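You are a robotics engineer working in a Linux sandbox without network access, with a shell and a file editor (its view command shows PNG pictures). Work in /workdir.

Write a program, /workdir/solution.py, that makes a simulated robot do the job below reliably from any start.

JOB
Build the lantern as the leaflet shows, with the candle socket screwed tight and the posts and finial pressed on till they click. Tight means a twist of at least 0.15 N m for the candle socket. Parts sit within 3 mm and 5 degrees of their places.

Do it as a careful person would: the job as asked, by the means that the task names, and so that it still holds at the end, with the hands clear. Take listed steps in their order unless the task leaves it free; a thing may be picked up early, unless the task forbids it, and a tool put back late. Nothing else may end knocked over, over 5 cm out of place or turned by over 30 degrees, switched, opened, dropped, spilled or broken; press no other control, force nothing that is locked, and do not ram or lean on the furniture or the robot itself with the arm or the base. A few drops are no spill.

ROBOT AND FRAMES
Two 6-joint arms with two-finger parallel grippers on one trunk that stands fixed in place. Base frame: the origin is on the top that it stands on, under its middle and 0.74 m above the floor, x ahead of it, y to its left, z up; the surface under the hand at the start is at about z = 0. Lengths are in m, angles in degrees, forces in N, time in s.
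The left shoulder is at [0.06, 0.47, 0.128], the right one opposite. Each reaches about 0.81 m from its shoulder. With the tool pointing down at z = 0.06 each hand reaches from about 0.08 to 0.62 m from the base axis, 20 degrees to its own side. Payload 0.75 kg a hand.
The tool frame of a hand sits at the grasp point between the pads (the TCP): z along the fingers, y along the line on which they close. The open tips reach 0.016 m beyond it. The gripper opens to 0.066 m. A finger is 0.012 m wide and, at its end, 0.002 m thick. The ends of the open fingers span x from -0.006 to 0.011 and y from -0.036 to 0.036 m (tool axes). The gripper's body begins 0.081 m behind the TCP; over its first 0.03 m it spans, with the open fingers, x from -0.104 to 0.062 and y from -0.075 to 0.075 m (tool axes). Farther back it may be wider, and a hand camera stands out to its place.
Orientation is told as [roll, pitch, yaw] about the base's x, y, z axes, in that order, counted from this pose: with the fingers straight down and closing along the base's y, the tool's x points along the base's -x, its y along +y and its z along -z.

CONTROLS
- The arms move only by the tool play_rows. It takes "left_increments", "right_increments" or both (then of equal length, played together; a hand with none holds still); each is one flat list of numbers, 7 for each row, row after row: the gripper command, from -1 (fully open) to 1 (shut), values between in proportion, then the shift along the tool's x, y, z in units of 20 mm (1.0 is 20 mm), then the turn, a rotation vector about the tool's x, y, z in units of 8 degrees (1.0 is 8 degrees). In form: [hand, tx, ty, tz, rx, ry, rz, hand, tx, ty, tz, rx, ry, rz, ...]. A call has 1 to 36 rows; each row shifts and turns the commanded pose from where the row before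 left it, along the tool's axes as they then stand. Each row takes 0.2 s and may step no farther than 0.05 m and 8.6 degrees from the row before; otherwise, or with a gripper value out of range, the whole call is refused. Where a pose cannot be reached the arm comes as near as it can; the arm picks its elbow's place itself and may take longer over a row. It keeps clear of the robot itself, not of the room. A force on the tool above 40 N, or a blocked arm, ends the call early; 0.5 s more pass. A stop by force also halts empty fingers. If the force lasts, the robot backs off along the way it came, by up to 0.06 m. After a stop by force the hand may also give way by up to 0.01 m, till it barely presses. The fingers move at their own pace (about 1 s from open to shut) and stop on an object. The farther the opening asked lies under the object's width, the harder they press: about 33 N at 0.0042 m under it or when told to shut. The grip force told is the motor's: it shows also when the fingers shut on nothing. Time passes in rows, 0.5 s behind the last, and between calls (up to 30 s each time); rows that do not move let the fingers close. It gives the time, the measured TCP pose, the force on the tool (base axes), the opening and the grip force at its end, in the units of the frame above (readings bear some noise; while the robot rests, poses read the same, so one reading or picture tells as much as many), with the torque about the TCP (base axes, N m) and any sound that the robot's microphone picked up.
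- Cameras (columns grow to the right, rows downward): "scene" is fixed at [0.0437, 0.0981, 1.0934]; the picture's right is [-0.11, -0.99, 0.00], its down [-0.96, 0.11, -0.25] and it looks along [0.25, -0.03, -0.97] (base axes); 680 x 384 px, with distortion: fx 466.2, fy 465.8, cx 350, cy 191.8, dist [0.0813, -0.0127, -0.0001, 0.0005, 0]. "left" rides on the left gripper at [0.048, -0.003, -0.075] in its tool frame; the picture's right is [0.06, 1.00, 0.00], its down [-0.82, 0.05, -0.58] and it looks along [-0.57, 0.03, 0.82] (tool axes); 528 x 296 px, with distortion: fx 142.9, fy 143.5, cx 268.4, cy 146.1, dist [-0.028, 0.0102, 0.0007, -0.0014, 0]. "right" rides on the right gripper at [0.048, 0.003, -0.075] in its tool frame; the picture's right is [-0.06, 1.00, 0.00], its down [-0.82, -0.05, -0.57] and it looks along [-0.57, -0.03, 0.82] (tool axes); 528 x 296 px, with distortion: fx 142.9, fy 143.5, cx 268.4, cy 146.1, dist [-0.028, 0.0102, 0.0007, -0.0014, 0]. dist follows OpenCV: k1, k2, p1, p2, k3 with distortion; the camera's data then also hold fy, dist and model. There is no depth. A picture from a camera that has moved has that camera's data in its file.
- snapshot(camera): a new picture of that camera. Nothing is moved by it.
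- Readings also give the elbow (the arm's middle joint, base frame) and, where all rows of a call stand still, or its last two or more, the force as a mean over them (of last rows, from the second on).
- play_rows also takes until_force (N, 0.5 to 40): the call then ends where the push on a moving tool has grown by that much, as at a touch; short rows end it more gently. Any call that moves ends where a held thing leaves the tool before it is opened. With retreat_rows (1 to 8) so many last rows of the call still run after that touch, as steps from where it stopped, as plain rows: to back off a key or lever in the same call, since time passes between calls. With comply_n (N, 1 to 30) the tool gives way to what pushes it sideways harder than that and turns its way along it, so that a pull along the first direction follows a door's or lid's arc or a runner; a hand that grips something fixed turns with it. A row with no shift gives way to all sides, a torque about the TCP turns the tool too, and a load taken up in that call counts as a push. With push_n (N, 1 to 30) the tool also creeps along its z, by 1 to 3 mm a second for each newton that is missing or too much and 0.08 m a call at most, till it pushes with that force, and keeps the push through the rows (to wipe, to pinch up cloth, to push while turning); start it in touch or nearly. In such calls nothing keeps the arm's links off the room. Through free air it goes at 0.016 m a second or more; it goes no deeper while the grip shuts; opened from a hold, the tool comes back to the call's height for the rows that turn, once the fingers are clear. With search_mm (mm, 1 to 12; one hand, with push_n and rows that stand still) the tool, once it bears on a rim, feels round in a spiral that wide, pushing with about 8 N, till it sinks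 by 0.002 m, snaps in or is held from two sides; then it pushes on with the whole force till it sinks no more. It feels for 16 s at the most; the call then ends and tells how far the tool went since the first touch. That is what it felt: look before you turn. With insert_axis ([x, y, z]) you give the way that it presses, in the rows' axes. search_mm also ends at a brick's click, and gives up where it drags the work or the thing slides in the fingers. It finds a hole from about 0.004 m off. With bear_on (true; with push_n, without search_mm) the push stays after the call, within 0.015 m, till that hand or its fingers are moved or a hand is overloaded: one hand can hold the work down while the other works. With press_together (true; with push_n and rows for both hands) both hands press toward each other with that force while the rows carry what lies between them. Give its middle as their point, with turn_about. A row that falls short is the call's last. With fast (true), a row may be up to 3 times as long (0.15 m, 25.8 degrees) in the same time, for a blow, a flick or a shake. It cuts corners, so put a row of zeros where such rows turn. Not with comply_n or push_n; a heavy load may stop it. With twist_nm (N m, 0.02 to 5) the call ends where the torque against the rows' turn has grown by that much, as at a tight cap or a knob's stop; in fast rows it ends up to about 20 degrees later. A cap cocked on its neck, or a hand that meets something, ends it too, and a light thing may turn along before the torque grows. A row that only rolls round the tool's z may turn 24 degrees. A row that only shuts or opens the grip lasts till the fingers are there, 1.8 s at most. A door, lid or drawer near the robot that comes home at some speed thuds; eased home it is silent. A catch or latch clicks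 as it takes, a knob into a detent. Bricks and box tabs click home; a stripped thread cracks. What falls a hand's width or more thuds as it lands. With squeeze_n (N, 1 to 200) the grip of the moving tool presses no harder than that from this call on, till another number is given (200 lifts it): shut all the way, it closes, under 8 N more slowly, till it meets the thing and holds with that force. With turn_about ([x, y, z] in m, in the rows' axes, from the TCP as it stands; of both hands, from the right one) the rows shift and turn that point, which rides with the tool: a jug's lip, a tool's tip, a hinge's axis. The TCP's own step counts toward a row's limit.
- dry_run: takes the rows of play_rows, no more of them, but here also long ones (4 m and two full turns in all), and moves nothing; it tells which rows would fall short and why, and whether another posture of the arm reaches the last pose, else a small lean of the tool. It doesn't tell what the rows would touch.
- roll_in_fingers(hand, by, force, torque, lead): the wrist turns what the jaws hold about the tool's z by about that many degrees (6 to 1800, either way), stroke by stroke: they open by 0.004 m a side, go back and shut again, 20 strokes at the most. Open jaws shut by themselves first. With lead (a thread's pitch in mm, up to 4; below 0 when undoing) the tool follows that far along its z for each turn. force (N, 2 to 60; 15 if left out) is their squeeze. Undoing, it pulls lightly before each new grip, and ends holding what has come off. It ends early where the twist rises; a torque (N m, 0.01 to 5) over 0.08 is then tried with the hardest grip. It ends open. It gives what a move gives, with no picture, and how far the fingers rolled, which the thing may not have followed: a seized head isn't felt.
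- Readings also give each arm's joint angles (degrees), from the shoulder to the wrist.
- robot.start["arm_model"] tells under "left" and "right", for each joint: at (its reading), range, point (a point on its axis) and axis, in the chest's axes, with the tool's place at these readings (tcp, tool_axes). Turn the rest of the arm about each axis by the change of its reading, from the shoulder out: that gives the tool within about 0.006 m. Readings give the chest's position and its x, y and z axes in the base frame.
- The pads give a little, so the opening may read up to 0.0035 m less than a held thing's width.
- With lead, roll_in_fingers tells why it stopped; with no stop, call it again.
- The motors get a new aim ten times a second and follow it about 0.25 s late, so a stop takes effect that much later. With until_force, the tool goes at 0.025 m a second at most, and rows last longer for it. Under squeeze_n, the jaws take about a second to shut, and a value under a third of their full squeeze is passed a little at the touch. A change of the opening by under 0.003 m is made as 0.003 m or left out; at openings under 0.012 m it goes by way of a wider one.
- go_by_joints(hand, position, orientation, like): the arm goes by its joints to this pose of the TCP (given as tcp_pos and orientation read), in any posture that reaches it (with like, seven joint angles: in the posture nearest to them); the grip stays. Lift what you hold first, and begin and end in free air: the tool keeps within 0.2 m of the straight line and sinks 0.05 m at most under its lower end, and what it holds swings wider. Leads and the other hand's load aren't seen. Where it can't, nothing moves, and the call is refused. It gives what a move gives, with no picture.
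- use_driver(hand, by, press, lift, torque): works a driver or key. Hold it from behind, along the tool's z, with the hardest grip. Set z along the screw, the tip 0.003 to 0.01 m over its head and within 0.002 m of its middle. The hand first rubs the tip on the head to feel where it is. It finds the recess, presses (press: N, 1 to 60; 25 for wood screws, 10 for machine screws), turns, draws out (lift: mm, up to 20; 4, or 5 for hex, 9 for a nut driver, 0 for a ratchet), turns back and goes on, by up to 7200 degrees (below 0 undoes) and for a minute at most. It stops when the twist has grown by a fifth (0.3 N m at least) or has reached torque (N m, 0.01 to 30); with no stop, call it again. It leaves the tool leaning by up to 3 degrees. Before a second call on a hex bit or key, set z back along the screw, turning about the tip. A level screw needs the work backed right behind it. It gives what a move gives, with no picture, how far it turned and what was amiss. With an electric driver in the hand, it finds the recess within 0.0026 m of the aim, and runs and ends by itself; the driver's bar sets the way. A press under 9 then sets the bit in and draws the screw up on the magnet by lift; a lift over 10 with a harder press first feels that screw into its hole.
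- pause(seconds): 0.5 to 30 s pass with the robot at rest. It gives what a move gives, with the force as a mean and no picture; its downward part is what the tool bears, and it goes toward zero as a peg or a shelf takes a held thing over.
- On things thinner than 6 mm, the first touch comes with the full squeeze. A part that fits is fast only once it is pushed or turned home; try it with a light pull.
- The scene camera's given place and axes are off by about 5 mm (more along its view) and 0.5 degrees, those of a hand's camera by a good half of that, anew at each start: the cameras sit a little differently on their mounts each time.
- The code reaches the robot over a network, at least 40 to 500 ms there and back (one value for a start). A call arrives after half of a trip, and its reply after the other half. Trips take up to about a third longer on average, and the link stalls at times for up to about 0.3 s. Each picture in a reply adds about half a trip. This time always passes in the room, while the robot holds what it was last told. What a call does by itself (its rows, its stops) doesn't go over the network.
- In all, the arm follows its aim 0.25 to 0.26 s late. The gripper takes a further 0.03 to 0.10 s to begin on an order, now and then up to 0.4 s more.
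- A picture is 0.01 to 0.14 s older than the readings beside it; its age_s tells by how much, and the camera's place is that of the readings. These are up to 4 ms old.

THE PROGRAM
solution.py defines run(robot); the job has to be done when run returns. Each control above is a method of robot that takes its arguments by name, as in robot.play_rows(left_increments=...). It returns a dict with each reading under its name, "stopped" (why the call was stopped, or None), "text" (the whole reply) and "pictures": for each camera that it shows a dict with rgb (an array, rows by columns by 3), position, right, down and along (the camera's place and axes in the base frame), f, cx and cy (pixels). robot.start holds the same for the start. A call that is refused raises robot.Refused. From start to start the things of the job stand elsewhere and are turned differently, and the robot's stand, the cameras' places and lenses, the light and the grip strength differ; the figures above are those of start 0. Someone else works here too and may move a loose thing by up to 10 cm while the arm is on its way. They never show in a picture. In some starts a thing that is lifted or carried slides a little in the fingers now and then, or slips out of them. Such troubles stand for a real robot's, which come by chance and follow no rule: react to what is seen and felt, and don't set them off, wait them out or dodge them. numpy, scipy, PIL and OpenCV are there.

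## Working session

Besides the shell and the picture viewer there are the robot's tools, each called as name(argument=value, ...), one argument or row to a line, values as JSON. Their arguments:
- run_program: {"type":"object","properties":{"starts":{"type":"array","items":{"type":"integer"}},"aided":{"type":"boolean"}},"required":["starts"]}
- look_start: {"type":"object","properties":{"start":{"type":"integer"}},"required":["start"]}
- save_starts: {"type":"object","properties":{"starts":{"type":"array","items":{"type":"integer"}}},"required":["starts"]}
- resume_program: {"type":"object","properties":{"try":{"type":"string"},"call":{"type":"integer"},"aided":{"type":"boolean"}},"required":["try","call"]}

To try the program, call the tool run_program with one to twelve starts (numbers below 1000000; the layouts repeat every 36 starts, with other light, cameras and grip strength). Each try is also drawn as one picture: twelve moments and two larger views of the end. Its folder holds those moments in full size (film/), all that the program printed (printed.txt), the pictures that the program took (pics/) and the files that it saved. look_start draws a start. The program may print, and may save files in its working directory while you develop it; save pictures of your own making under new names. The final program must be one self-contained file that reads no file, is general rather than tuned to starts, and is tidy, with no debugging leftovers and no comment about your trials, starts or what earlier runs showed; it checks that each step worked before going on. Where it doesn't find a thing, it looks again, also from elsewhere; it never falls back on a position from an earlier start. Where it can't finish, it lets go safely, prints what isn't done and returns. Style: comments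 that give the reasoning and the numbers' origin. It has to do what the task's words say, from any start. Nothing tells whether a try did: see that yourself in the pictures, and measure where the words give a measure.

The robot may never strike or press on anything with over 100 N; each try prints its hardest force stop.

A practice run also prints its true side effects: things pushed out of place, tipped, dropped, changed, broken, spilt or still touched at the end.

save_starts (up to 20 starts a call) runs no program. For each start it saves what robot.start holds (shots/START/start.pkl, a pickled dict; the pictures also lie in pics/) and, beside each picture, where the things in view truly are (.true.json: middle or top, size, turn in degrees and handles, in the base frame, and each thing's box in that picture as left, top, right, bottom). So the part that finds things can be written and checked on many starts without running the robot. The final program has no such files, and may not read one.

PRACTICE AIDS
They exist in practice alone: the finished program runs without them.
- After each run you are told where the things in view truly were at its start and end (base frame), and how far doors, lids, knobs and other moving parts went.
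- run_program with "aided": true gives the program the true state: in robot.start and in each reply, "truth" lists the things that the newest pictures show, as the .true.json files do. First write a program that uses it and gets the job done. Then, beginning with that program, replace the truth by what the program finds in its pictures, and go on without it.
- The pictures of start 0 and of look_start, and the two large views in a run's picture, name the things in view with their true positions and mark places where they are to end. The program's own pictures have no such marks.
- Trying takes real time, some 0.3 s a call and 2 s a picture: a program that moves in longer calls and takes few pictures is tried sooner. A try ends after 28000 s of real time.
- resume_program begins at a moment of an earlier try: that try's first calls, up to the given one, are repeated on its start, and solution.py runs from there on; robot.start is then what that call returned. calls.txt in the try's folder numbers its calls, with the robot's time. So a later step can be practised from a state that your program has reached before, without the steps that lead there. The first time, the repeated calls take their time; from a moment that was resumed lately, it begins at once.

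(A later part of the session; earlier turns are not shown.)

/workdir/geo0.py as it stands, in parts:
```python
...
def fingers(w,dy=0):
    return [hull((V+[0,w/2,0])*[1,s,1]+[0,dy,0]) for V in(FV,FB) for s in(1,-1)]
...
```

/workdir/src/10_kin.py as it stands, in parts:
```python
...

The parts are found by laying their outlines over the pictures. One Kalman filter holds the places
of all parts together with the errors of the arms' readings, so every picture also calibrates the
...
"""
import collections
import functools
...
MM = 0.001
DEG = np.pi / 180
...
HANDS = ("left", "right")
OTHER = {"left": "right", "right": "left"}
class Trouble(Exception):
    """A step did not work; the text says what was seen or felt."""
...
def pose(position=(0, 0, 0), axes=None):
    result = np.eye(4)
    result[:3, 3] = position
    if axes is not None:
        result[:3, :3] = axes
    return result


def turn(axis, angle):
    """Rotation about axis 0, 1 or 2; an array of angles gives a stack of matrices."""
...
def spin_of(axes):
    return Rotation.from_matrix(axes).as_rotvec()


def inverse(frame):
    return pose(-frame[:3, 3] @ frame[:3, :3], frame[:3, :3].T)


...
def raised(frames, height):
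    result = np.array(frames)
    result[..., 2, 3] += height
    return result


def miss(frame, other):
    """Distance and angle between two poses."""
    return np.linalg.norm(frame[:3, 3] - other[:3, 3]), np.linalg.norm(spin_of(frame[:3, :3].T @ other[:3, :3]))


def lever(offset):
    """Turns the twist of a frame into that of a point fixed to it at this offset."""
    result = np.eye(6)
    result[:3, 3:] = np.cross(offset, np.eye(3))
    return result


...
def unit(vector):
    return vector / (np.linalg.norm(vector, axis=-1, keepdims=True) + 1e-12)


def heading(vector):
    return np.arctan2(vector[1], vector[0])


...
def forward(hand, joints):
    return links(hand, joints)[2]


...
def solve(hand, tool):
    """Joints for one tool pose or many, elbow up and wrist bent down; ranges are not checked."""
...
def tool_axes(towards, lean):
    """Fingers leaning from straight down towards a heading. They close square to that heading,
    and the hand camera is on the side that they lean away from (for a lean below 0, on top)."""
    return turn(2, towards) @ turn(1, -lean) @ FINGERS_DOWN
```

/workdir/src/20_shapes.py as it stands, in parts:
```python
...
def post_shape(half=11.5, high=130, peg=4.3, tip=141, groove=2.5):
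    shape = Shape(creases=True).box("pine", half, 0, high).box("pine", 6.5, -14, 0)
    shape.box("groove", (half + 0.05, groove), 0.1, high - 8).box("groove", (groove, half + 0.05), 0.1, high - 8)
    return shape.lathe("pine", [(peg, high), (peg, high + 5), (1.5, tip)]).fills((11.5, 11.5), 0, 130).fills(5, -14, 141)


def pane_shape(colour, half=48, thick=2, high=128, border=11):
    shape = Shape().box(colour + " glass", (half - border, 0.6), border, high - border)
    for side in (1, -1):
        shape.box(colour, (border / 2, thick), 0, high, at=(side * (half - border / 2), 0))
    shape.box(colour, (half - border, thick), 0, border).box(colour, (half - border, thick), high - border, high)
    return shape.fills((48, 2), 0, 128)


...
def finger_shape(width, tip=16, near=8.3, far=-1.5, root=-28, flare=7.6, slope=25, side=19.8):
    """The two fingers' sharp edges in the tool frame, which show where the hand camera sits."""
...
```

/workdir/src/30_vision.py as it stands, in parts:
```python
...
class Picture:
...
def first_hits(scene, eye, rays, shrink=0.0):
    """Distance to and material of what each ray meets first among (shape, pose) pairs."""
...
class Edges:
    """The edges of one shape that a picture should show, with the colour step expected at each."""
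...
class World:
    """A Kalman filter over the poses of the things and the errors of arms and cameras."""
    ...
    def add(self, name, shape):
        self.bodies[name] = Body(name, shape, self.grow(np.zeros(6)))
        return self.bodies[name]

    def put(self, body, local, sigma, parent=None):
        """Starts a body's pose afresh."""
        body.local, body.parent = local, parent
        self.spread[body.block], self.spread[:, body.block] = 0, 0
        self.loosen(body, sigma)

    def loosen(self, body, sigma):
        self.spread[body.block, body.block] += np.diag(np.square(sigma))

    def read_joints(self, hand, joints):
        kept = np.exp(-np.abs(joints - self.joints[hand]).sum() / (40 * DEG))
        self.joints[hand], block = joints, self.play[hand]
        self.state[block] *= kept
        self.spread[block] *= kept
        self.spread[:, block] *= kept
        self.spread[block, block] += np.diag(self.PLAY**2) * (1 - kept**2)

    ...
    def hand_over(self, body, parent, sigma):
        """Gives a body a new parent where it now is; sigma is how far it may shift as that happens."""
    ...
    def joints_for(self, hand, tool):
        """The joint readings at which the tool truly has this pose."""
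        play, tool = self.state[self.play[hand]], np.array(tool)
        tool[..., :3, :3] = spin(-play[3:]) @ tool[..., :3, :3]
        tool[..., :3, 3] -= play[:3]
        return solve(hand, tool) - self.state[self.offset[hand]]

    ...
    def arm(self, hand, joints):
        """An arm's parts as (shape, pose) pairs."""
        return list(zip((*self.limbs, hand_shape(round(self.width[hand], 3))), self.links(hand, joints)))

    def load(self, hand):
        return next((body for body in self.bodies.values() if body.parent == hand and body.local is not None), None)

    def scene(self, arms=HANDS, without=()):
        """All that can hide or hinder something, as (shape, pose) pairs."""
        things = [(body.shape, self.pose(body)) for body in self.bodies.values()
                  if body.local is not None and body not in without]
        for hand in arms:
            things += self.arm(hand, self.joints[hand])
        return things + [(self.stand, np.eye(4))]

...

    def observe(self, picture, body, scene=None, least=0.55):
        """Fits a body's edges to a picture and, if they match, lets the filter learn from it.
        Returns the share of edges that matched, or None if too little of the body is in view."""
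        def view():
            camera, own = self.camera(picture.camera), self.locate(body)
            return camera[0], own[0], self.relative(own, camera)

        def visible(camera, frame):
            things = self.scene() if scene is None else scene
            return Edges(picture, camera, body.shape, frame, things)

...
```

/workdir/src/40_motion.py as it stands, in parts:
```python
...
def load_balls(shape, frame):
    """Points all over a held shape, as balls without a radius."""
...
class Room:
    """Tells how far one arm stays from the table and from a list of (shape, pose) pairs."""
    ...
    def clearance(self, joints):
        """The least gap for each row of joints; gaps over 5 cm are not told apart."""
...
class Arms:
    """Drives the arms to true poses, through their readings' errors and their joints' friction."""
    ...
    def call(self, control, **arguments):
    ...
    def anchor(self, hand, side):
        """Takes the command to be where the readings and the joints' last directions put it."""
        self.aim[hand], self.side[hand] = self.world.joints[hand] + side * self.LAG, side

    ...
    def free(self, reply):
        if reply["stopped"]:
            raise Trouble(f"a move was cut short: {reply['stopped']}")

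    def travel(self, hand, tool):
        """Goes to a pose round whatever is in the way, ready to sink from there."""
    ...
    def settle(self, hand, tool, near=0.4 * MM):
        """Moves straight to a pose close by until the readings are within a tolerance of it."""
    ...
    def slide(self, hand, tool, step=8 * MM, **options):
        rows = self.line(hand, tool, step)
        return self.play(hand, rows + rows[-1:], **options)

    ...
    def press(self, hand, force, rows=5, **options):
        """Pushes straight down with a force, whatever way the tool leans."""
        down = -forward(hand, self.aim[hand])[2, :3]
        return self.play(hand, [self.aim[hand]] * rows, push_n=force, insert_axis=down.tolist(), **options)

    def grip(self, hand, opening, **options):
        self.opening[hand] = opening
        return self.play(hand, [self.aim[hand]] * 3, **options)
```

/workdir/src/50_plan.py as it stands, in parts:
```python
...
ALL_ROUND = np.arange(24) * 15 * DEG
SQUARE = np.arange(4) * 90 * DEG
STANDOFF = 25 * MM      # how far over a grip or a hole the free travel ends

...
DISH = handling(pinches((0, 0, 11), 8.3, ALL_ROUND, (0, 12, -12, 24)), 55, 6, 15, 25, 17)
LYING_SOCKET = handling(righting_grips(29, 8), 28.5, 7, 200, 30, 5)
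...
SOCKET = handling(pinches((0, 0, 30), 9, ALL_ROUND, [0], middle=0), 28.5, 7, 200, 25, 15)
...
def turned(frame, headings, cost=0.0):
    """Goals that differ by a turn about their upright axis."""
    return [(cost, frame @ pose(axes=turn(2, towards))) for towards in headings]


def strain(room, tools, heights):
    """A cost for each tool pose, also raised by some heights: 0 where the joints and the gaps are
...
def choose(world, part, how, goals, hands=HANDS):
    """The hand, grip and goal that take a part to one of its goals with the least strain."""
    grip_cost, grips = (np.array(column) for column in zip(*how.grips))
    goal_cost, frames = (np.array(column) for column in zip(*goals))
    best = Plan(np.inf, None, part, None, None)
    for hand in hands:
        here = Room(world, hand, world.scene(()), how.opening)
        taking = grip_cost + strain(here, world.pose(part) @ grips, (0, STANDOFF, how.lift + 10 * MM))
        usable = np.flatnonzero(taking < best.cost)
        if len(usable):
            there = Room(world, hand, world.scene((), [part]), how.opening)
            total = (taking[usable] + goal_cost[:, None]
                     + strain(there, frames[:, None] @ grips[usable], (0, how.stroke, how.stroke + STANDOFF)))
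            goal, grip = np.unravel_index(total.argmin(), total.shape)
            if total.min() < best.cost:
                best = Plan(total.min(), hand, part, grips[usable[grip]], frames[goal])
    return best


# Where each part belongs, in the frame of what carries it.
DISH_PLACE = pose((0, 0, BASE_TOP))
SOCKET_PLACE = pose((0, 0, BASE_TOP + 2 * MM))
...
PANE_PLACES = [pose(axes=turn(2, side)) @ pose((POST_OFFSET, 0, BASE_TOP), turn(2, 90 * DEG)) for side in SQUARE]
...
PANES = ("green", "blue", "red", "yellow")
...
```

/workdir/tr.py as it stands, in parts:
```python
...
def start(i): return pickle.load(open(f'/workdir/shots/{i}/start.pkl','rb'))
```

```bash
cd /workdir; python3 - <<'EOF'
s=open('/workdir/src/30_vision.py').read()
s=s.replace('''    def loosen(self, body, sigma):
        self.spread[body.block, body.block] += np.diag(np.square(sigma))
''','''    def loosen(self, body, sigma):
        """Allows for a shift and a turn, in the parent's axes; what a hand holds turns about the grip."""
        root = (lever(body.local[:3, 3]) if body.parent in HANDS else np.eye(6)) * sigma
        self.spread[body.block, body.block] += root @ root.T
''')
s=s.replace('def observe(self, picture, body, scene=None, least=0.55):','def observe(self, picture, body, arms=HANDS, least=0.55):')
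s=s.replace('''            things = self.scene() if scene is None else scene
            return Edges(picture, camera, body.shape, frame, things)''','''            return Edges(picture, camera, body.shape, frame, self.scene(arms))''')
open('/workdir/src/30_vision.py','w').write(s)
s=open('/workdir/src/50_plan.py').read()
s=s.replace('STANDOFF = 25 * MM      # how far over a grip or a hole the free travel ends','''STANDOFF = 50 * MM      # how far over a grip the free travel ends: the fingers then clear every part
HOVER = 25 * MM         # and how far over the start of a stroke''')
s=s.replace('(0, STANDOFF, how.lift + 10 * MM)','(0, STANDOFF / 2, STANDOFF)').replace('(0, how.stroke, how.stroke + STANDOFF)','(0, how.stroke, max(how.stroke + HOVER, STANDOFF))')
s=s.replace('''# Where each part belongs''','''def viewpoints(world, hand, point, ranges, rises):
    """Tool poses all round a point whose camera has it just past the fingertips, with their headings."""
    tools, headings = [], []
    for towards, distance, rise in itertools.product(ALL_ROUND, ranges, rises):
        axes = tool_axes(towards, (68 - rise) * DEG)
        sight = turn(2, towards) @ turn(1, rise * DEG)[:, 0]
        tools.append(pose(point - distance * sight - axes @ world.seat[hand][:3, 3], axes))
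        headings.append(towards)
    return np.array(tools), np.array(headings)


def lookout(world, plan, how):
    """A pose from which the idle hand sees the part go into its place. The working hand's camera
    judges distance poorly, so a view across its own is best. None if there is no such pose."""
    hand, idle = plan.hand, OTHER[plan.hand]
    taking, placing = world.pose(plan.part) @ plan.grip, plan.goal @ plan.grip
    stops = [taking, raised(taking, STANDOFF), placing, raised(placing, how.stroke + HOVER + 10 * MM)]
    worker = [world.arm(hand, world.joints_for(hand, tool)) for tool in stops]
    over = raised(plan.goal, how.stroke)
    things = world.scene([hand]) + sum(worker, []) + [(plan.part.shape, raised(over, HOVER))]
    room = Room(world, idle, things, OPEN)
    tools, headings = viewpoints(world, idle, over[:3, 3], (0.2, 0.25, 0.3), (12, 25, 40))
    joints = world.joints_for(idle, tools)
    cost = strain(room, tools, [0]) + np.cos(headings - heading(placing[:3, 1]) + np.pi / 2) ** 2 * 1.5
    cost += np.linalg.norm(tools[:, :3, 3] - over[:3, 3], axis=1) * 6
    cost += np.minimum(np.abs(joints - world.joints[idle]).sum(axis=1) / (120 * DEG), 0.6)
    marks = load_balls(plan.part.shape, over)[:, :3]
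    marks = marks[np.argsort(marks[:, 2])[:len(marks) // 2]]
    screens = world.scene((), [plan.part]) + world.arm(hand, world.joints_for(hand, over @ plan.grip))
    best = np.inf, None
    for index in np.argsort(cost)[:40]:
        if cost[index] >= best[0]:
            break
        eye = (tools[index] @ world.seat[idle])[:3, 3]
        hidden = np.mean(first_hits(screens, eye, unit(marks - eye))[0] < np.linalg.norm(marks - eye, axis=1))
        total = cost[index] + 4 * hidden + max(1 - room.clearance(joints[index])[0] / 0.04, 0) * 4
        if total < best[0]:
            best = total, tools[index]
    return best[1]


# Where each part belongs''')
open('/workdir/src/50_plan.py','w').write(s)
EOF
cat > src/70_job.py <<'EOF'
# ---------------------------------------------------------------------------------- the job

def doubt(shift, tilt=0.0, yaw=0.0, rise=None):
    """A pose's uncertainty from mm across and up, and degrees of tilt and yaw."""
    return np.array([shift * MM] * 2 + [(shift if rise is None else rise) * MM] + [tilt * DEG] * 2 + [yaw * DEG])


# Between flat pads a part can slide along them and swivel, but hardly anything else.
SLIDING = np.array([1 * MM, 0.15 * MM, 1 * MM, 0.25 * DEG, 1.5 * DEG, 0.25 * DEG])


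class Job:
    def __init__(self, robot):
        self.robot = robot
        self.world = world = World(robot.start)
        self.arms = Arms(robot, world)
        self.base, self.dish, self.socket, self.candle, self.frame, self.roof, self.finial = (
            world.add(name, shape()) for name, shape in (
                ("base", base_shape), ("dish", dish_shape), ("socket", socket_shape), ("candle", candle_shape),
                ("frame", frame_shape), ("roof", roof_shape), ("finial", finial_shape)))
        self.holder, self.rack, self.shelves, self.leaflet = (
            world.add(name, shape()) for name, shape in (
                ("holder", holder_shape), ("rack", rack_shape), ("shelves", shelves_shape), ("leaflet", leaflet_shape)))
        self.posts = [world.add(f"post{index}", post_shape()) for index in range(4)]
        self.panes = {colour: world.add(colour, pane_shape(colour)) for colour in PANES}
        self.fingers = world.add("fingers", None)

    # ------------------------------------------------------------------------------ looking

    def snapshot(self, camera):
        picture = Picture(camera, self.robot.snapshot(camera=camera)["pictures"][camera])
        if camera in HANDS:
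            self.world.read_joints(camera, solve(camera, picture.given @ inverse(self.world.seat[camera])))
        return picture

    def see_fingers(self, picture):
        world, hand = self.world, picture.camera
        self.fingers.shape = finger_shape(world.width[hand])
        world.put(self.fingers, np.eye(4), doubt(0.25, 0.15, 0.15), hand)
        world.observe(picture, self.fingers, [OTHER[hand]])
        self.fingers.local = None

    def look(self, camera, *bodies):
        """Takes a picture and learns from the bodies in it; tells how well each one matched."""
        picture = self.snapshot(camera)
        return {body: self.world.observe(picture, body) for body in bodies if body.local is not None}

    # ------------------------------------------------------------------------------ handling

    def plan(self, part, how, goals):
        plan = choose(self.world, part, how, goals)
        if plan.hand is None:
            raise Trouble(f"no grip takes the {part.name} to its place")
        return plan

    def take(self, plan, how):
        world, arms, hand, part = self.world, self.arms, plan.hand, plan.part
        idle = lookout(world, plan, how)
        if idle is not None and miss(world.pose(OTHER[hand]), idle)[0] > 10 * MM:
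            arms.opening[OTHER[hand]] = OPEN
            arms.travel(OTHER[hand], idle)
        arms.opening[hand] = how.opening
        arms.travel(hand, raised(world.pose(part) @ plan.grip, STANDOFF))
        self.look(hand, self.base, part)
        arms.settle(hand, raised(world.pose(part) @ plan.grip, STANDOFF), 1.5 * MM)
        arms.free(arms.slide(hand, world.pose(part) @ plan.grip))
        self.look(hand, part)
        arms.settle(hand, world.pose(part) @ plan.grip, 0.7 * MM)
        arms.grip(hand, 0, squeeze_n=how.squeeze)
        if not how.width - 4 * MM < world.width[hand] < how.width + 1.5 * MM:
            raise Trouble(f"the fingers shut to {world.width[hand] / MM:.1f} mm on the {part.name}")
        world.hand_over(part, hand, doubt(0.6, 0.6, 0.6))
        arms.rise(hand, how.lift)

    def line_up(self, part, how, carrier, place, *marks):
        """Brings a held part to just over its place, by eye."""
        world, arms, hand = self.world, self.arms, part.parent

        def tool(height):
            return raised(world.pose(carrier) @ place, height) @ inverse(part.local)

        arms.travel(hand, tool(how.stroke + HOVER))
        world.loosen(part, 2 * SLIDING)
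        for _ in range(3):
            for camera in (hand, OTHER[hand]):
                self.look(camera, self.base, *marks, part)
            distance, angle = miss(world.pose(part), raised(world.pose(carrier) @ place, how.stroke + 3 * MM))
            if distance < 0.8 * MM and angle < 0.6 * DEG:
                break
            arms.settle(hand, tool(how.stroke + 3 * MM))
        return tool

    def let_go(self, part, how, carrier):
        world, arms, hand = self.world, self.arms, part.parent
        arms.grip(hand, how.opening)
        world.hand_over(part, carrier, doubt(1, 1, 1))
        arms.rise(hand, STANDOFF)
        self.look(hand, self.base, part)

    def fit(self, part, how, carrier, places, *marks, push=None):
        world, arms = self.world, self.arms
        plan = self.plan(part, how, [(cost, world.pose(carrier) @ place) for cost, place in places])
        place = inverse(world.pose(carrier)) @ plan.goal
        self.take(plan, how)
        tool = self.line_up(part, how, carrier, place, *marks)
        arms.slide(plan.hand, tool(-1 * MM), 3 * MM, until_force=8)
        if push:
            arms.press(plan.hand, push)
        world.loosen(part, SLIDING)
        self.look(OTHER[plan.hand], self.base, part)
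        self.look(plan.hand, self.base, part)
        return plan, place
EOF
cat > src/dev.py <<'EOF'
# ======== DEV HOOKS ========
import pickle, os, time, json
SHORT={'lantern base':'base','drip dish':'dish','lantern candle':'candle','candle socket':'socket','roof finial':'finial','tin roof':'roof','top frame':'frame','post holder':'holder','pane holder':'rack','grooved post':'post'}
DEV=dict(n=0,k=0,truth=None)
np.set_printoptions(linewidth=200,suppress=True,precision=2)
class Spy:
    def __init__(s,robot): s.r=robot;s.start=robot.start;s.Refused=robot.Refused
    def __getattr__(s,name):
        def f(**k):
            DEV['n']+=1
            r=getattr(s.r,name)(**k)
            if 'truth' in r: DEV['truth']=r['truth']
            if name!='snapshot':
                h=k.get('hand') or ('left' if 'left_increments' in k else 'right')
                o={a:(np.round(b,2).tolist() if isinstance(b,list) else b) for a,b in k.items() if 'incre' not in a and a!='hand'}
                extra={a:b for a,b in r.items() if not any(t in a for t in('tcp_pos','orientation','force','torque','width','joint','elbow','chest','text','time','truth','pictures','stopped'))}
                print('  #%d t%.0f %s %s rows%d %s F%s w%.1f g%.0f %s %s'%(DEV['n'],r['time'],name[:4],h[0],len(k.get(h+'_increments',[]))//7,o or '',np.round(r.get(h+'_mean force',r[h+'_contact_force'])).astype(int),r[h+'_width']*1e3,r[h+'_grasp_force'],r['stopped'] or '',extra or ''))
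                with open('texts.txt','a') as t: t.write('#%d %s\n%s\n'%(DEV['n'],name,r['text']))
            return r
        return f
def state_of(job):
    w=job.world;nm=lambda p:p if p is None or isinstance(p,str) else '@'+p.name
    return dict(state=w.state.copy(),spread=w.spread.copy(),bodies={k:(nm(b.parent),b.local) for k,b in w.bodies.items()},joints=dict(w.joints),width=dict(w.width),
      arms={k:dict(getattr(job.arms,k)) for k in('aim','side','opening')},n=DEV['n'],k=DEV['k'],memo=getattr(job,'memo',None))
def restore(job,S):
    w=job.world;w.state,w.spread=S['state'].copy(),S['spread'].copy();w.joints.update(S['joints']);w.width.update(S['width'])
    for k,(p,l) in S['bodies'].items(): w.bodies[k].parent=w.bodies[p[1:]] if p and p[0]=='@' else p;w.bodies[k].local=l
    for k,v in S['arms'].items(): getattr(job.arms,k).update(v)
    if S.get('memo') is not None: job.memo=S['memo']
    DEV['n'],DEV['k']=S['n'],S['k']
def checkpoint(job,name):
    pickle.dump(state_of(job),open('cp_%s.pkl'%name,'wb'));print('== checkpoint',name,'call',DEV['n'],'cpu %.0f'%time.process_time(),flush=True)
_snap=Job.snapshot
def snap(self,camera):
    data=self.robot.snapshot(camera=camera)
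    picture=Picture(camera,data['pictures'][camera])
    if camera in HANDS: self.world.read_joints(camera,solve(camera,picture.given@inverse(self.world.seat[camera])))
    DEV['k']+=1;os.makedirs('looks',exist_ok=True)
    pickle.dump((camera,data['pictures'][camera],state_of(self),data.get('truth')),open('looks/%03d.pkl'%DEV['k'],'wb'))
    return picture
Job.snapshot=snap
_look=Job.look
def look(self,camera,*bodies,**k):
    w=self.world;before={b:(b.local.copy()) for b in bodies if b.local is not None}
    r=_look(self,camera,*bodies,**k)
    print('  look%d %s'%(DEV['k'],camera[0]),' '.join('%s:%s'%(b.name,'-' if v is None else '%.2f(%.1fmm %.1fd)'%(v,miss(before[b],b.local)[0]/MM,miss(before[b],b.local)[1]/DEG)) for b,v in r.items() if b in before))
    pickle.dump(state_of(self),open('looks/%03d_after.pkl'%DEV['k'],'wb'))
    return r
Job.look=look
def twist_txt(a,b): return '%s mm %s deg'%((a[:3,3]-b[:3,3])/MM,spin_of(a[:3,:3]@b[:3,:3].T)/DEG)
for _n in('settle','travel','slide'):
    def _w(f,n):
        def g(self,hand,tool,*a,**k):
            n0=DEV['n'];r=f(self,hand,tool,*a,**k)
            if DEV['n']>n0: print('     %s err'%n,twist_txt(self.world.pose(hand),tool))
            return r
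        return g
    setattr(Arms,_n,_w(getattr(Arms,_n),_n))
_plan=Job.plan
def plan(self,part,how,goals,*a,**k):
    p=_plan(self,part,how,goals,*a,**k);lean=lambda T:int(round(np.arccos(np.clip(-T[2,2],-1,1))/DEG*(1 if T[2,0]<=1e-6 else -1)))
    print('PLAN',part.name,p.hand,'lean',lean(self.world.pose(part)@p.grip),lean(p.goal@p.grip),'cost %.1f'%p.cost);return p
Job.plan=plan
EOF
cat > src/exp.py <<'EOF'
# ======== EXPERIMENT ========
def truth_survey(job):
    import sys;sys.path.insert(0,'/workdir')
    import dev_env as D, feas
    i=int(os.getcwd().split('start')[-1].split('_')[0]);cwd=os.getcwd();os.chdir('/workdir');W=feas.world(i);os.chdir(cwd)
    w=job.world
    for k,b in W.bodies.items():
        w.put(w.bodies[k],W.pose(b),doubt(2,0.05,2,0.2) if k[:4]!='post' and k not in PANES else doubt(2,1,2,0.3))
    job.look('scene',job.base,job.frame,job.holder)
    base=w.pose(job.base)[:3,3]
    for h in HANDS:
        pic=job.snapshot(h);job.see_fingers(pic)
        job.look(h,job.base,job.frame,job.holder)
    job.arms.travel('right',pose((0.25,-0.35,0.3),tool_axes(0.5,0.3)))
    for h,az in(('left',-1),('right',1)):
        for a,lean in((0,0),(60,25),(110,10),(60,45)):
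            R=tool_axes(az*a*DEG,lean*DEG);p=base+(0,0,0.27 if lean<30 else .25)-0.12*np.array([R[0,2],R[1,2],0])+(0,-az*0.1,0)
            try: job.arms.travel(h,pose(p,R))
            except Trouble as e: print(e);continue
            job.look(h,job.base,job.frame,job.holder,job.dish,job.socket,job.finial,job.candle,job.roof,*job.posts,*job.panes.values())
        job.arms.travel(h,pose((0.25,-az*0.35,0.3),tool_axes(az*0.5,0.3)))
    print({h:w.state[w.offset[h]]/DEG for h in HANDS})
def report(job,part,carrier,place): print('  RESULT',part.name,twist_txt(job.world.pose(part),job.world.pose(carrier)@place))
def s_dish(job):
    plan,place=job.fit(job.dish,DISH,job.base,turned(DISH_PLACE,ALL_ROUND));report(job,job.dish,job.base,place)
    job.let_go(job.dish,DISH,job.base);report(job,job.dish,job.base,place)
def s_stand(job):
    plan,place=job.fit(job.socket,LYING_SOCKET,job.base,sum((turned(P,ALL_ROUND) for P in PANE_PLACES),[]));report(job,job.socket,job.base,place)
    job.let_go(job.socket,LYING_SOCKET,job.base);report(job,job.socket,job.base,place)
def s_screw(job):
    a=job.arms
    plan,place=job.fit(job.socket,SOCKET,job.base,turned(SOCKET_PLACE,ALL_ROUND),job.dish);report(job,job.socket,job.base,place)
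    checkpoint(job,'onstud')
    a.press(plan.hand,6,search_mm=4);job.look(OTHER[plan.hand],job.base,job.socket);report(job,job.socket,job.base,place)
    for _ in range(2):
        r=a.call('roll_in_fingers',hand=plan.hand,by=1080,force=25,torque=0.2,lead=1.5);print(r['text'][:600])
        job.world.loosen(job.socket,3*SLIDING);job.look(OTHER[plan.hand],job.base,job.socket);report(job,job.socket,job.base,place)
    a.anchor(plan.hand,np.zeros(6));job.let_go(job.socket,SOCKET,job.base);report(job,job.socket,job.base,place)
STEPS=[('survey',truth_survey),('dish',s_dish),('stand',s_stand),('screw',s_screw)]
RESUME=None
def run(robot):
    robot=Spy(robot);steps=STEPS
    if RESUME:
        robot.start=pickle.load(open('/workdir/runs/%s/start.pkl'%RESUME[0],'rb'));job=Job(robot);restore(job,pickle.load(open('/workdir/runs/%s/cp_%s.pkl'%RESUME[:2],'rb')))
        steps=STEPS[[n for n,_ in STEPS].index(RESUME[2]):]
    else: job=Job(robot)
    pickle.dump({k:v for k,v in robot.start.items()},open('start.pkl','wb'))
    for name,f in steps:
        f(job);checkpoint(job,name)
EOF
cat > build.py <<'EOF'
import glob,sys
parts=sorted(glob.glob('/workdir/src/[0-9]*.py'))+['/workdir/src/%s.py'%a for a in sys.argv[1:]]
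s='\n\n'.join(open(p).read().strip('\n')+'\n' for p in parts)
compile(s,'solution.py','exec');open('/workdir/solution.py','w').write(s);print(len(s.splitlines()),'lines')
EOF
sed -i 's/^import collections/import collections/' src/10_kin.py; python3 build.py dev exp; env | grep -i thread
```

```text
1410 lines
```

run_program(
  starts=[9],
)

```text
start 9: the program crashed; ended at 98 s after 59 calls; force stops 0; side effects: none; picture: runs/007_start9/film.png
truly, at the start (base frame, m): lantern base middle [0.245, 0.059, 0.026], turned -98.0 degrees; drip dish middle [0.095, 0.099, 0.006], turned 51.0 degrees; lantern candle middle [0.445, 0.12, 0.031], turned -107.0 degrees; blue pane middle [0.259, -0.105, 0.072], turned -90.0 degrees; yellow pane middle [0.349, -0.105, 0.072], turned -90.0 degrees; red pane middle [0.304, -0.105, 0.072], turned -90.0 degrees; green pane middle [0.211, -0.105, 0.072], turned -90.0 degrees; top frame middle [0.407, -0.338, 0.007], turned 36.0 degrees; tin roof middle [0.087, -0.189, 0.04], turned 171.0 degrees; candle socket middle [0.186, 0.309, 0.015], turned -165.0 degrees; grooved post middle [0.405, 0.355, 0.088], turned -90.0 degrees; grooved post middle [0.405, 0.299, 0.088], turned -90.0 degrees; grooved post middle [0.405, 0.243, 0.088], turned -90.0 degrees; grooved post middle [0.405, 0.187, 0.088], turned -90.0 degrees; roof finial middle [0.229, 0.24, 0.013], turned 12.0 degrees; pane holder middle [0.28, -0.105, 0.017], turned -90.0 degrees
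truly, at the end (base frame, m): lantern base middle [0.245, 0.059, 0.026], turned -98.0 degrees; drip dish middle [0.245, 0.059, 0.042], turned 38.0 degrees; lantern candle middle [0.445, 0.12, 0.031], turned -107.0 degrees; blue pane middle [0.259, -0.105, 0.072], turned -90.0 degrees; yellow pane middle [0.349, -0.105, 0.072], turned -90.0 degrees; red pane middle [0.304, -0.105, 0.072], turned -90.0 degrees; green pane middle [0.211, -0.105, 0.072], turned -90.0 degrees; top frame middle [0.407, -0.338, 0.007], turned 36.0 degrees; tin roof middle [0.087, -0.189, 0.04], turned 171.0 degrees; candle socket middle [0.186, 0.309, 0.015], turned -165.0 degrees; grooved post middle [0.405, 0.355, 0.088], turned -90.0 degrees; grooved post middle [0.405, 0.299, 0.088], turned -90.0 degrees; grooved post middle [0.405, 0.243, 0.088], turned -90.0 degrees; grooved post middle [0.405, 0.187, 0.088], turned -90.0 degrees; roof finial middle [0.229, 0.24, 0.013], turned 12.0 degrees; post holder middle [0.405, 0.271, 0.012], turned -90.0 degrees
9(0.1mm 0.1d)
  look19 l base:0.80(0.0mm 0.0d) dish:0.42(0.0mm 0.0d)
  #46 t83 play r rows5  F[ 7 21  0] w53.3 g12  
  #47 t84 play r rows5  F[ 7 21  0] w53.3 g12  
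  #48 t86 play r rows5  F[3 8 0] w53.3 g12  
     settle err [0.9913 0.2611 4.604 ] mm [ 0.3896 -0.409   0.0068] deg
  look20 r base:0.89(0.0mm 0.0d) dish:0.84(0.1mm 0.1d)
  look21 l base:0.80(0.0mm 0.0d) dish:0.74(0.2mm 0.4d)
  #51 t88 play r rows5  F[ 4 13  0] w53.3 g12  
  #52 t89 play r rows5  F[ 6 18 -1] w53.3 g12  
  #53 t91 play r rows5  F[ 6 18  0] w53.3 g12  
     settle err [-0.1232  0.4305  1.1927] mm [0.0213 0.0266 0.1039] deg
  #54 t93 play r rows9 {'until_force': 8} F[ 4 14  0] w53.0 g16  
     slide err [0.2462 1.3031 5.5885] mm [ 0.422  -0.0229 -0.0366] deg
  look22 l base:0.83(0.0mm 0.0d) dish:0.54(0.0mm 0.0d)
  look23 r base:0.80(0.0mm 0.0d) dish:0.81(1.0mm 2.6d)
  RESULT dish [0.172  0.4418 4.5148] mm [-1.9896  0.952   0.1791] deg
  #57 t96 play r rows3  F[1 3 0] w66.0 g0  
  #58 t97 play r rows6  F[-1 -5  0] w66.0 g0  
     slide err [1.0583 1.0822 4.6097] mm [ 0.3241 -0.2974 -0.0272] deg
  look24 r base:0.89(0.0mm 0.0d) dish:0.84(1.8mm 1.2d)
  RESULT dish [-0.4414 -0.6461  3.4706] mm [-0.738   0.4433  0.162 ] deg
== checkpoint dish call 59 cpu 6
PLAN socket left lean -40 50 cost 0.3
Traceback (most recent call last):
  File "solution.py", line 1410, in run
    f(job);checkpoint(job,name)
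    ~^^^^^
  File "solution.py", line 1389, in s_stand
    plan,place=job.fit(job.socket,LYING_SOCKET,job.base,sum((turned(P,ALL_ROUND) for P in PANE_PLACES),[]));report(job,job.socket,job.base,place)
               ~~~~~~~^^^^^^^^^^^^^^^^^^^^^^^^^^^^^^^^^^^^^^^^^^^^^^^^^^^^^^^^^^^^^^^^^^^^^^^^^^^^^^^^^^^^^
  File "solution.py", line 1286, in fit
    self.take(plan, how)
    ~~~~~~~~~^^^^^^^^^^^
  File "solution.py", line 1243, in take
    arms.travel(OTHER[hand], idle)
    ~~~~~~~~~~~^^^^^^^^^^^^^^^^^^^
  File "solution.py", line 1350, in g
    n0=DEV['n'];r=f(self,hand,tool,*a,**k)
                  ~^^^^^^^^^^^^^^^^^^^^^^^
  File "solution.py", line 983, in travel
    route = self.room(hand).route(self.world.joints[hand], goal)
  File "solution.py", line 902, in route
    raise Trouble(f"the {self.hand} arm has no free way")
<run_path>.Trouble: the right arm has no free way
```

```bash
cd /workdir; head -c 7500 runs/007_start9/printed.txt | cut -c1-260
```

```text
  look1 s base:0.87(0.7mm 0.2d) frame:0.90(0.4mm 0.4d)
  look3 l base:0.94(0.7mm 0.2d) frame:0.95(0.2mm 0.1d)
  look5 r base:1.00(1.1mm 0.0d) frame:0.99(1.4mm 0.1d)
  #6 t6 play r rows20  F[2 3 5] w66.0 g0  
     travel err [-3.5345 -2.4647  0.3505] mm [ 1.1399 -0.4532 -0.0308] deg
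  #7 t8 play l rows9  F[ 4 -8  5] w66.0 g0  
     travel err [ 0.8392  0.1741 -3.2213] mm [ 0.624  -0.0022 -0.0003] deg
  look6 l base:0.98(1.2mm 0.0d) frame:0.96(1.1mm 0.0d) dish:- socket:0.62(2.1mm 0.1d) finial:0.91(1.5mm 1.4d) candle:0.88(1.9mm 0.0d) roof:- post0:- post1:0.73(2.1mm 0.9d) post2:0.65(2.2mm 1.4d) post3:0.51(0.0mm 0.0d) green:0.86(1.5mm 1.2d) blue:0.97(1.1mm 1.7
  #9 t12 play l rows15  F[ 2 -6  4] w66.0 g0  
     travel err [-2.0695  0.6361  2.334 ] mm [-0.3355 -0.0586  0.1134] deg
  look7 l base:0.97(0.6mm 0.0d) frame:0.85(0.3mm 0.0d) dish:0.90(1.1mm 0.0d) socket:- finial:- candle:0.84(0.9mm 0.0d) roof:0.95(1.2mm 0.3d) post0:1.00(1.5mm 0.3d) post1:0.63(0.5mm 0.3d) post2:0.54(0.4mm 0.1d) post3:0.65(1.8mm 0.8d) green:0.38(0.2mm 0.4d) blue
  #11 t16 play l rows14  F[ 1 -3  1] w66.0 g0  
     travel err [ 1.7162  0.4886 -2.0239] mm [ 0.2181  0.1325 -0.0198] deg
  look8 l base:0.92(0.1mm 0.0d) frame:- dish:0.86(0.2mm 0.0d) socket:- finial:0.88(0.2mm 0.4d) candle:0.96(0.2mm 0.0d) roof:0.95(0.0mm 0.1d) post0:- post1:- post2:- post3:0.78(0.1mm 0.4d) green:0.83(1.9mm 0.5d) blue:0.38(0.1mm 0.1d) red:0.59(1.2mm 0.2d) yellow
  #13 t20 play l rows14  F[ 3 -3  4] w66.0 g0  
     travel err [1.081  1.1215 1.4629] mm [-0.3848 -0.6679  0.3013] deg
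  look9 l base:0.92(0.2mm 0.0d) frame:- dish:- socket:- finial:- candle:0.92(0.2mm 0.0d) roof:0.93(0.3mm 0.1d) post0:- post1:0.64(0.3mm 0.5d) post2:0.67(0.4mm 1.2d) post3:0.78(0.3mm 0.0d) green:0.88(0.3mm 0.1d) blue:0.84(0.1mm 0.0d) red:0.77(0.1mm 0.1d) yellow
  #15 t23 play l rows12  F[ 2 -2  2] w66.0 g0  
     travel err [-1.2237 -1.9886 -1.0381] mm [-0.5088  0.6213 -0.4448] deg
  #16 t27 play r rows15  F[ 5 12  6] w66.0 g0  
     travel err [ 2.2188  2.5522 -9.6212] mm [-1.5997  0.4445  0.1562] deg
  look10 r base:0.98(0.2mm 0.0d) frame:0.95(0.2mm 0.0d) dish:- socket:0.50(0.2mm 0.0d) finial:0.80(0.2mm 0.1d) candle:- roof:0.96(0.4mm 0.1d) post0:- post1:- post2:- post3:- green:0.86(0.2mm 0.1d) blue:0.95(0.3mm 0.0d) red:0.96(0.6mm 0.2d) yellow:0.54(0.3mm 0.
  #18 t31 play r rows14  F[3 9 4] w66.0 g0  
     travel err [-0.5577 -3.0034  1.4898] mm [-0.0085 -0.3105  0.0489] deg
  look11 r base:0.91(0.3mm 0.1d) frame:- dish:0.65(0.0mm 0.0d) socket:- finial:- candle:0.86(1.0mm 0.0d) roof:- post0:0.66(1.9mm 0.7d) post1:0.16(0.6mm 0.1d) post2:0.45(0.6mm 0.0d) post3:0.73(1.2mm 0.5d) green:0.73(0.4mm 0.9d) blue:0.98(0.5mm 0.1d) red:0.94(0.
  #20 t34 play r rows14  F[2 5 2] w66.0 g0  
     travel err [ 2.3325  1.224  -2.1164] mm [ 0.1146  0.3078 -0.2395] deg
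  look12 r base:0.89(0.2mm 0.0d) frame:- dish:0.83(0.1mm 0.0d) socket:0.86(0.4mm 0.3d) finial:0.85(0.2mm 0.1d) candle:0.83(0.9mm 0.0d) roof:1.00(0.2mm 0.1d) post0:- post1:- post2:- post3:- green:0.98(0.8mm 0.4d) blue:0.97(0.2mm 0.1d) red:0.71(0.5mm 0.1d) yello
  #22 t39 play r rows16  F[-1  1  4] w66.0 g0  
     travel err [-0.4828  0.112   0.7406] mm [-0.1546 -0.1775  0.1007] deg
  look13 r base:0.90(0.4mm 0.0d) frame:- dish:0.64(0.3mm 0.0d) socket:0.89(0.3mm 0.1d) finial:0.89(0.4mm 0.1d) candle:0.71(0.6mm 0.0d) roof:- post0:0.36(0.4mm 0.1d) post1:0.16(0.5mm 0.1d) post2:0.16(0.5mm 0.0d) post3:0.62(0.6mm 0.2d) green:0.97(0.7mm 0.1d) blu
  #24 t42 play r rows13  F[3 3 3] w66.0 g0  
     travel err [ 0.3923 -0.4292 -0.8677] mm [ 1.0717  0.0675 -0.1148] deg
{'left': array([ 0.8836,  0.08  , -0.0625, -2.3604, -0.4954,  0.7003]), 'right': array([-0.0487, -0.2902, -0.378 ,  1.5286, -0.8435,  1.9911])}
== checkpoint survey call 24 cpu 4
PLAN dish right lean 0 0 cost 1.1
  #25 t48 play l rows26  F[ 1 -1  4] w66.0 g0  
     travel err [-0.1822 -0.0004 -0.1311] mm [ 0.2491  0.0124 -0.2977] deg
  #26 t54 play r rows27  F[-1 -7  1] w66.0 g0  
     travel err [  1.6565  -1.595  -10.3906] mm [-1.6304 -0.2104 -0.048 ] deg
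  look14 r base:0.81(0.1mm 0.0d) dish:0.67(0.2mm 0.0d)
  #28 t56 play r rows6  F[ 1 16  1] w66.0 g0  
  #29 t58 play r rows5  F[ 1 15  1] w66.0 g0  
  #30 t59 play r rows5  F[0 0 2] w66.0 g0  
     settle err [-0.2028  1.3215  9.3288] mm [ 0.6856 -0.2914  0.0643] deg
  #31 t62 play r rows9  F[-1 -5  2] w66.0 g0  
     slide err [ 1.0493 -0.2527  0.0176] mm [-0.0806  0.29   -0.2575] deg
  look15 r dish:0.58(0.0mm 0.0d)
  #33 t63 play r rows5  F[-1  0  3] w66.0 g0  
  #34 t65 play r rows5  F[-1 -8  1] w66.0 g0  
  #35 t67 play r rows5  F[0 7 3] w66.0 g0  
     settle err [ 0.2681  0.8161 -0.7347] mm [ 0.404  -0.0198 -0.3103] deg
  #36 t69 play r rows3 {'squeeze_n': 15} F[0 7 4] w53.3 g12  
  #37 t70 play r rows4  F[ 0  0 -5] w53.3 g12  
     slide err [ 1.8406 -2.2797 -8.956 ] mm [-1.0295 -0.1945  0.0035] deg
  #38 t75 play r rows21  F[ 3 10  2] w53.3 g12  
     travel err [0.8655 1.7337 2.4439] mm [ 0.644   0.5257 -0.0092] deg
  look16 r base:0.86(0.1mm 0.0d) dish:0.85(2.5mm 3.2d)
  look17 l base:0.87(0.2mm 0.0d) dish:0.83(0.8mm 1.1d)
  #41 t78 play r rows9  F[2 5 0] w53.3 g12  
  #42 t79 play r rows5  F[ 5 16  1] w53.3 g13  
  #43 t81 play r rows5  F[ 7 21  1] w53.3 g12  
     settle err [ 0.5383 -0.3883 -1.9438] mm [-0.3145  0.1741  0.1993] deg
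  look18 r base:0.87(0.1mm 0.0d) dish:0.79(0.1mm 0.1d)
  look19 l base:0.80(0.0mm 0.0d) dish:0.42(0.0mm 0.0d)
  #46 t83 play r rows5  F[ 7 21  0] w53.3 g12  
  #47 t84 play r rows5  F[ 7 21  0] w53.3 g12  
  #48 t86 play r rows5  F[3 8 0] w53.3 g12  
     settle err [0.9913 0.2611 4.604 ] mm [ 0.3896 -0.409   0.0068] deg
  look20 r base:0.89(0.0mm 0.0d) dish:0.84(0.1mm 0.1d)
  look21 l base:0.80(0.0mm 0.0d) dish:0.74(0.2mm 0.4d)
  #51 t88 play r rows5  F[ 4 13  0] w53.3 g12  
  #52 t89 play r rows5  F[ 6 18 -1] w53.3 g12  
  #53 t91 play r rows5  F[ 6 18  0] w53.3 g12  
     settle err [-0.1232  0.4305  1.1927] mm [0.0213 0.0266 0.1039] deg
  #54 t93 play r rows9 {'until_force': 8} F[ 4 14  0] w53.0 g16  
     slide err [0.2462 1.3031 5.5885] mm [ 0.422  -0.0229 -0.0366] deg
  look22 l base:0.83(0.0mm 0.0d) dish:0.54(0.0mm 0.0d)
  look23 r base:0.80(0.0mm 0.0d) dish:0.81(1.0mm 2.6d)
  RESULT dish [0.172  0.4418 4.5148] mm [-1.9896  0.952   0.1791] deg
  #57 t96 play r rows3  F[1 3 0] w66.0 g0  
  #58 t97 play r rows6  F[-1 -5  0] w66.0 g0  
     slide err [1.0583 1.0822 4.6097] mm [ 0.3241 -0.2974 -0.0272] deg
  look24 r base:0.89(0.0mm 0.0d) dish:0.84(1.8mm 1.2d)
  RESULT dish [-0.4414 -0.6461  3.4706] mm [-0.738   0.4433  0.162 ] deg
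== checkpoint dish call 59 cpu 6
PLAN socket left lean -40 50 cost 0.3
Traceback (most recent call last):
  File "solution.py", line 1410, in run
    f(job);checkpoint(job,name)
    ~^^^^^
  File "solution.py", line 1389, in s_stand
    plan,place=job.fit(job.socket,LYING_SOCKET,job.base,sum((turned(P,ALL_ROUND) for P in PANE_PLACES),[]));report(job,job.socket,job.base,place)
               ~~~~~~~^^^^^^^^^^^^^^^^^^^^^^^^^^^^^^^^^^^^^^^^^^^^^^^^^^^^^^^^^^^^^^^^^^^^
```

```bash
cd /workdir; cat > src/hyst.py <<'EOF'
def run(robot):
    w=World(robot.start);a=Arms(robot,w);LOG=[]
    def both_play(aims,still=1):
        kw={}
        for h in HANDS:
            rows=[];last=forward(h,a.aim[h])
            for tool in forward(h,np.array(aims[h]+[aims[h][-1]]*still)):
                st=inverse(last)@tool;rows.append([-1,*(st[:3,3]/.02),*(spin_of(st[:3,:3])/(8*DEG))]);last=tool
            kw[h+'_increments']=np.ravel(rows).tolist();a.aim[h]=aims[h][-1]
        r=a.call('play_rows',**kw)
        return r
    for h,s in(('left',1),('right',-1)): a.travel(h,pose((0.3,0.3*s,0.3),tool_axes(-s*.5,0.2)))
    for k,(p,az,lean) in enumerate((((0.3,0.3,0.26),-30,0),((0.42,0.13,0.27),-45,10),((0.44,0.14,0.33),-40,40),((0.22,0.4,0.25),-20,0))):
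        for h,s in(('left',1),('right',-1)): a.travel(h,pose(np.array(p)*(1,s,1),tool_axes(s*az*DEG,lean*DEG)))
        q0=dict(a.aim)
        seq=[-2,0]+list(np.arange(0.15,0.5,.15))+list(np.arange(0.25,-2.1,-.2))+list(np.arange(-1.75,0.5,.2))+[-2,0,0,0,-2,0,2,0,2,0]
        for d in seq:
            r=both_play({h:[q0[h]+d*DEG] for h in HANDS})
            LOG.append((k,d,{h:((w.joints[h]-q0[h])/DEG,q0[h],r[h+'_contact_force'],r[h+'_ft_torque']) for h in HANDS},r['time']))
    pickle.dump(LOG,open('log.pkl','wb'))
EOF
python3 build.py dev hyst
```

```text
1381 lines
```

run_program(
  starts=[9],
  aided=true,
)

```text
start 9: the program crashed; ended at 126 s after 116 calls; force stops 0; side effects: none; picture: runs/008_start9/film.png
truly, at the start (base frame, m): lantern base middle [0.245, 0.059, 0.026], turned -98.0 degrees; drip dish middle [0.095, 0.099, 0.006], turned 51.0 degrees; lantern candle middle [0.445, 0.12, 0.031], turned -107.0 degrees; blue pane middle [0.259, -0.105, 0.072], turned -90.0 degrees; yellow pane middle [0.349, -0.105, 0.072], turned -90.0 degrees; red pane middle [0.304, -0.105, 0.072], turned -90.0 degrees; green pane middle [0.211, -0.105, 0.072], turned -90.0 degrees; top frame middle [0.407, -0.338, 0.007], turned 36.0 degrees; tin roof middle [0.087, -0.189, 0.04], turned 171.0 degrees; candle socket middle [0.186, 0.309, 0.015], turned -165.0 degrees; grooved post middle [0.405, 0.355, 0.088], turned -90.0 degrees; grooved post middle [0.405, 0.299, 0.088], turned -90.0 degrees; grooved post middle [0.405, 0.243, 0.088], turned -90.0 degrees; grooved post middle [0.405, 0.187, 0.088], turned -90.0 degrees; roof finial middle [0.229, 0.24, 0.013], turned 12.0 degrees; pane holder middle [0.28, -0.105, 0.017],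 turned -90.0 degrees
truly, at the end (base frame, m): lantern base middle [0.245, 0.059, 0.026], turned -98.0 degrees; drip dish middle [0.095, 0.099, 0.006], turned 51.0 degrees; lantern candle middle [0.445, 0.12, 0.031], turned -107.0 degrees; blue pane middle [0.259, -0.105, 0.072], turned -90.0 degrees; yellow pane middle [0.349, -0.105, 0.072], turned -90.0 degrees; red pane middle [0.304, -0.105, 0.072], turned -90.0 degrees; green pane middle [0.211, -0.105, 0.072], turned -90.0 degrees; top frame middle [0.407, -0.338, 0.007], turned 36.0 degrees; tin roof middle [0.087, -0.189, 0.04], turned 171.0 degrees; candle socket middle [0.186, 0.309, 0.015], turned -165.0 degrees; grooved post middle [0.405, 0.355, 0.088], turned -90.0 degrees; grooved post middle [0.405, 0.299, 0.088], turned -90.0 degrees; grooved post middle [0.405, 0.243, 0.088], turned -90.0 degrees; grooved post middle [0.405, 0.187, 0.088], turned -90.0 degrees; roof finial middle [0.229, 0.24, 0.013], turned 12.0 degrees; lantern leaflet middle [0.63, 0.066, 0.133], turned -93.0 degrees
Traceback (most recent call last):
  File "solution.py", line 1379, in run
    r=both_play({h:[q0[h]+d*DEG] for h in HANDS})
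  File "solution.py", line 1371, in both_play
    r=a.call('play_rows',**kw)
  File "solution.py", line 930, in call
    raise Trouble(f"{control} was refused: {refusal}") from None
<run_path>.Trouble: play_rows was refused: row 1 steps farther than a row can; nothing moved
```

```bash
cd /workdir; sed -i 's/r=both_play({h:\[q0\[h\]+d\*DEG\] for h in HANDS})/r=both_play({h:between([a.aim[h],q0[h]+d*DEG],1.01*DEG) or [a.aim[h]] for h in HANDS})/' src/hyst.py; python3 build.py dev hyst
```

```text
1381 lines
```

run_program(
  starts=[9],
  aided=true,
)

```text
start 9: the program ran to its end; ended at 191 s after 166 calls; force stops 0; side effects: none; picture: runs/009_start9/film.png
truly, at the start (base frame, m): lantern base middle [0.245, 0.059, 0.026], turned -98.0 degrees; drip dish middle [0.095, 0.099, 0.006], turned 51.0 degrees; lantern candle middle [0.445, 0.12, 0.031], turned -107.0 degrees; blue pane middle [0.259, -0.105, 0.072], turned -90.0 degrees; yellow pane middle [0.349, -0.105, 0.072], turned -90.0 degrees; red pane middle [0.304, -0.105, 0.072], turned -90.0 degrees; green pane middle [0.211, -0.105, 0.072], turned -90.0 degrees; top frame middle [0.407, -0.338, 0.007], turned 36.0 degrees; tin roof middle [0.087, -0.189, 0.04], turned 171.0 degrees; candle socket middle [0.186, 0.309, 0.015], turned -165.0 degrees; grooved post middle [0.405, 0.355, 0.088], turned -90.0 degrees; grooved post middle [0.405, 0.299, 0.088], turned -90.0 degrees; grooved post middle [0.405, 0.243, 0.088], turned -90.0 degrees; grooved post middle [0.405, 0.187, 0.088], turned -90.0 degrees; roof finial middle [0.229, 0.24, 0.013], turned 12.0 degrees; pane holder middle [0.28, -0.105, 0.017], turned -90.0 degrees
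truly, at the end (base frame, m): lantern base middle [0.245, 0.059, 0.026], turned -98.0 degrees; drip dish middle [0.095, 0.099, 0.006], turned 51.0 degrees; lantern candle middle [0.445, 0.12, 0.031], turned -107.0 degrees; blue pane middle [0.259, -0.105, 0.072], turned -90.0 degrees; yellow pane middle [0.349, -0.105, 0.072], turned -90.0 degrees; red pane middle [0.304, -0.105, 0.072], turned -90.0 degrees; green pane middle [0.211, -0.105, 0.072], turned -90.0 degrees; top frame middle [0.407, -0.338, 0.007], turned 36.0 degrees; tin roof middle [0.087, -0.189, 0.04], turned 171.0 degrees; candle socket middle [0.186, 0.309, 0.015], turned -165.0 degrees; grooved post middle [0.405, 0.355, 0.088], turned -90.0 degrees; grooved post middle [0.405, 0.299, 0.088], turned -90.0 degrees; grooved post middle [0.405, 0.243, 0.088], turned -90.0 degrees; grooved post middle [0.405, 0.187, 0.088], turned -90.0 degrees; roof finial middle [0.229, 0.24, 0.013], turned 12.0 degrees; post holder middle [0.405, 0.271, 0.012], turned -90.0 degrees
```

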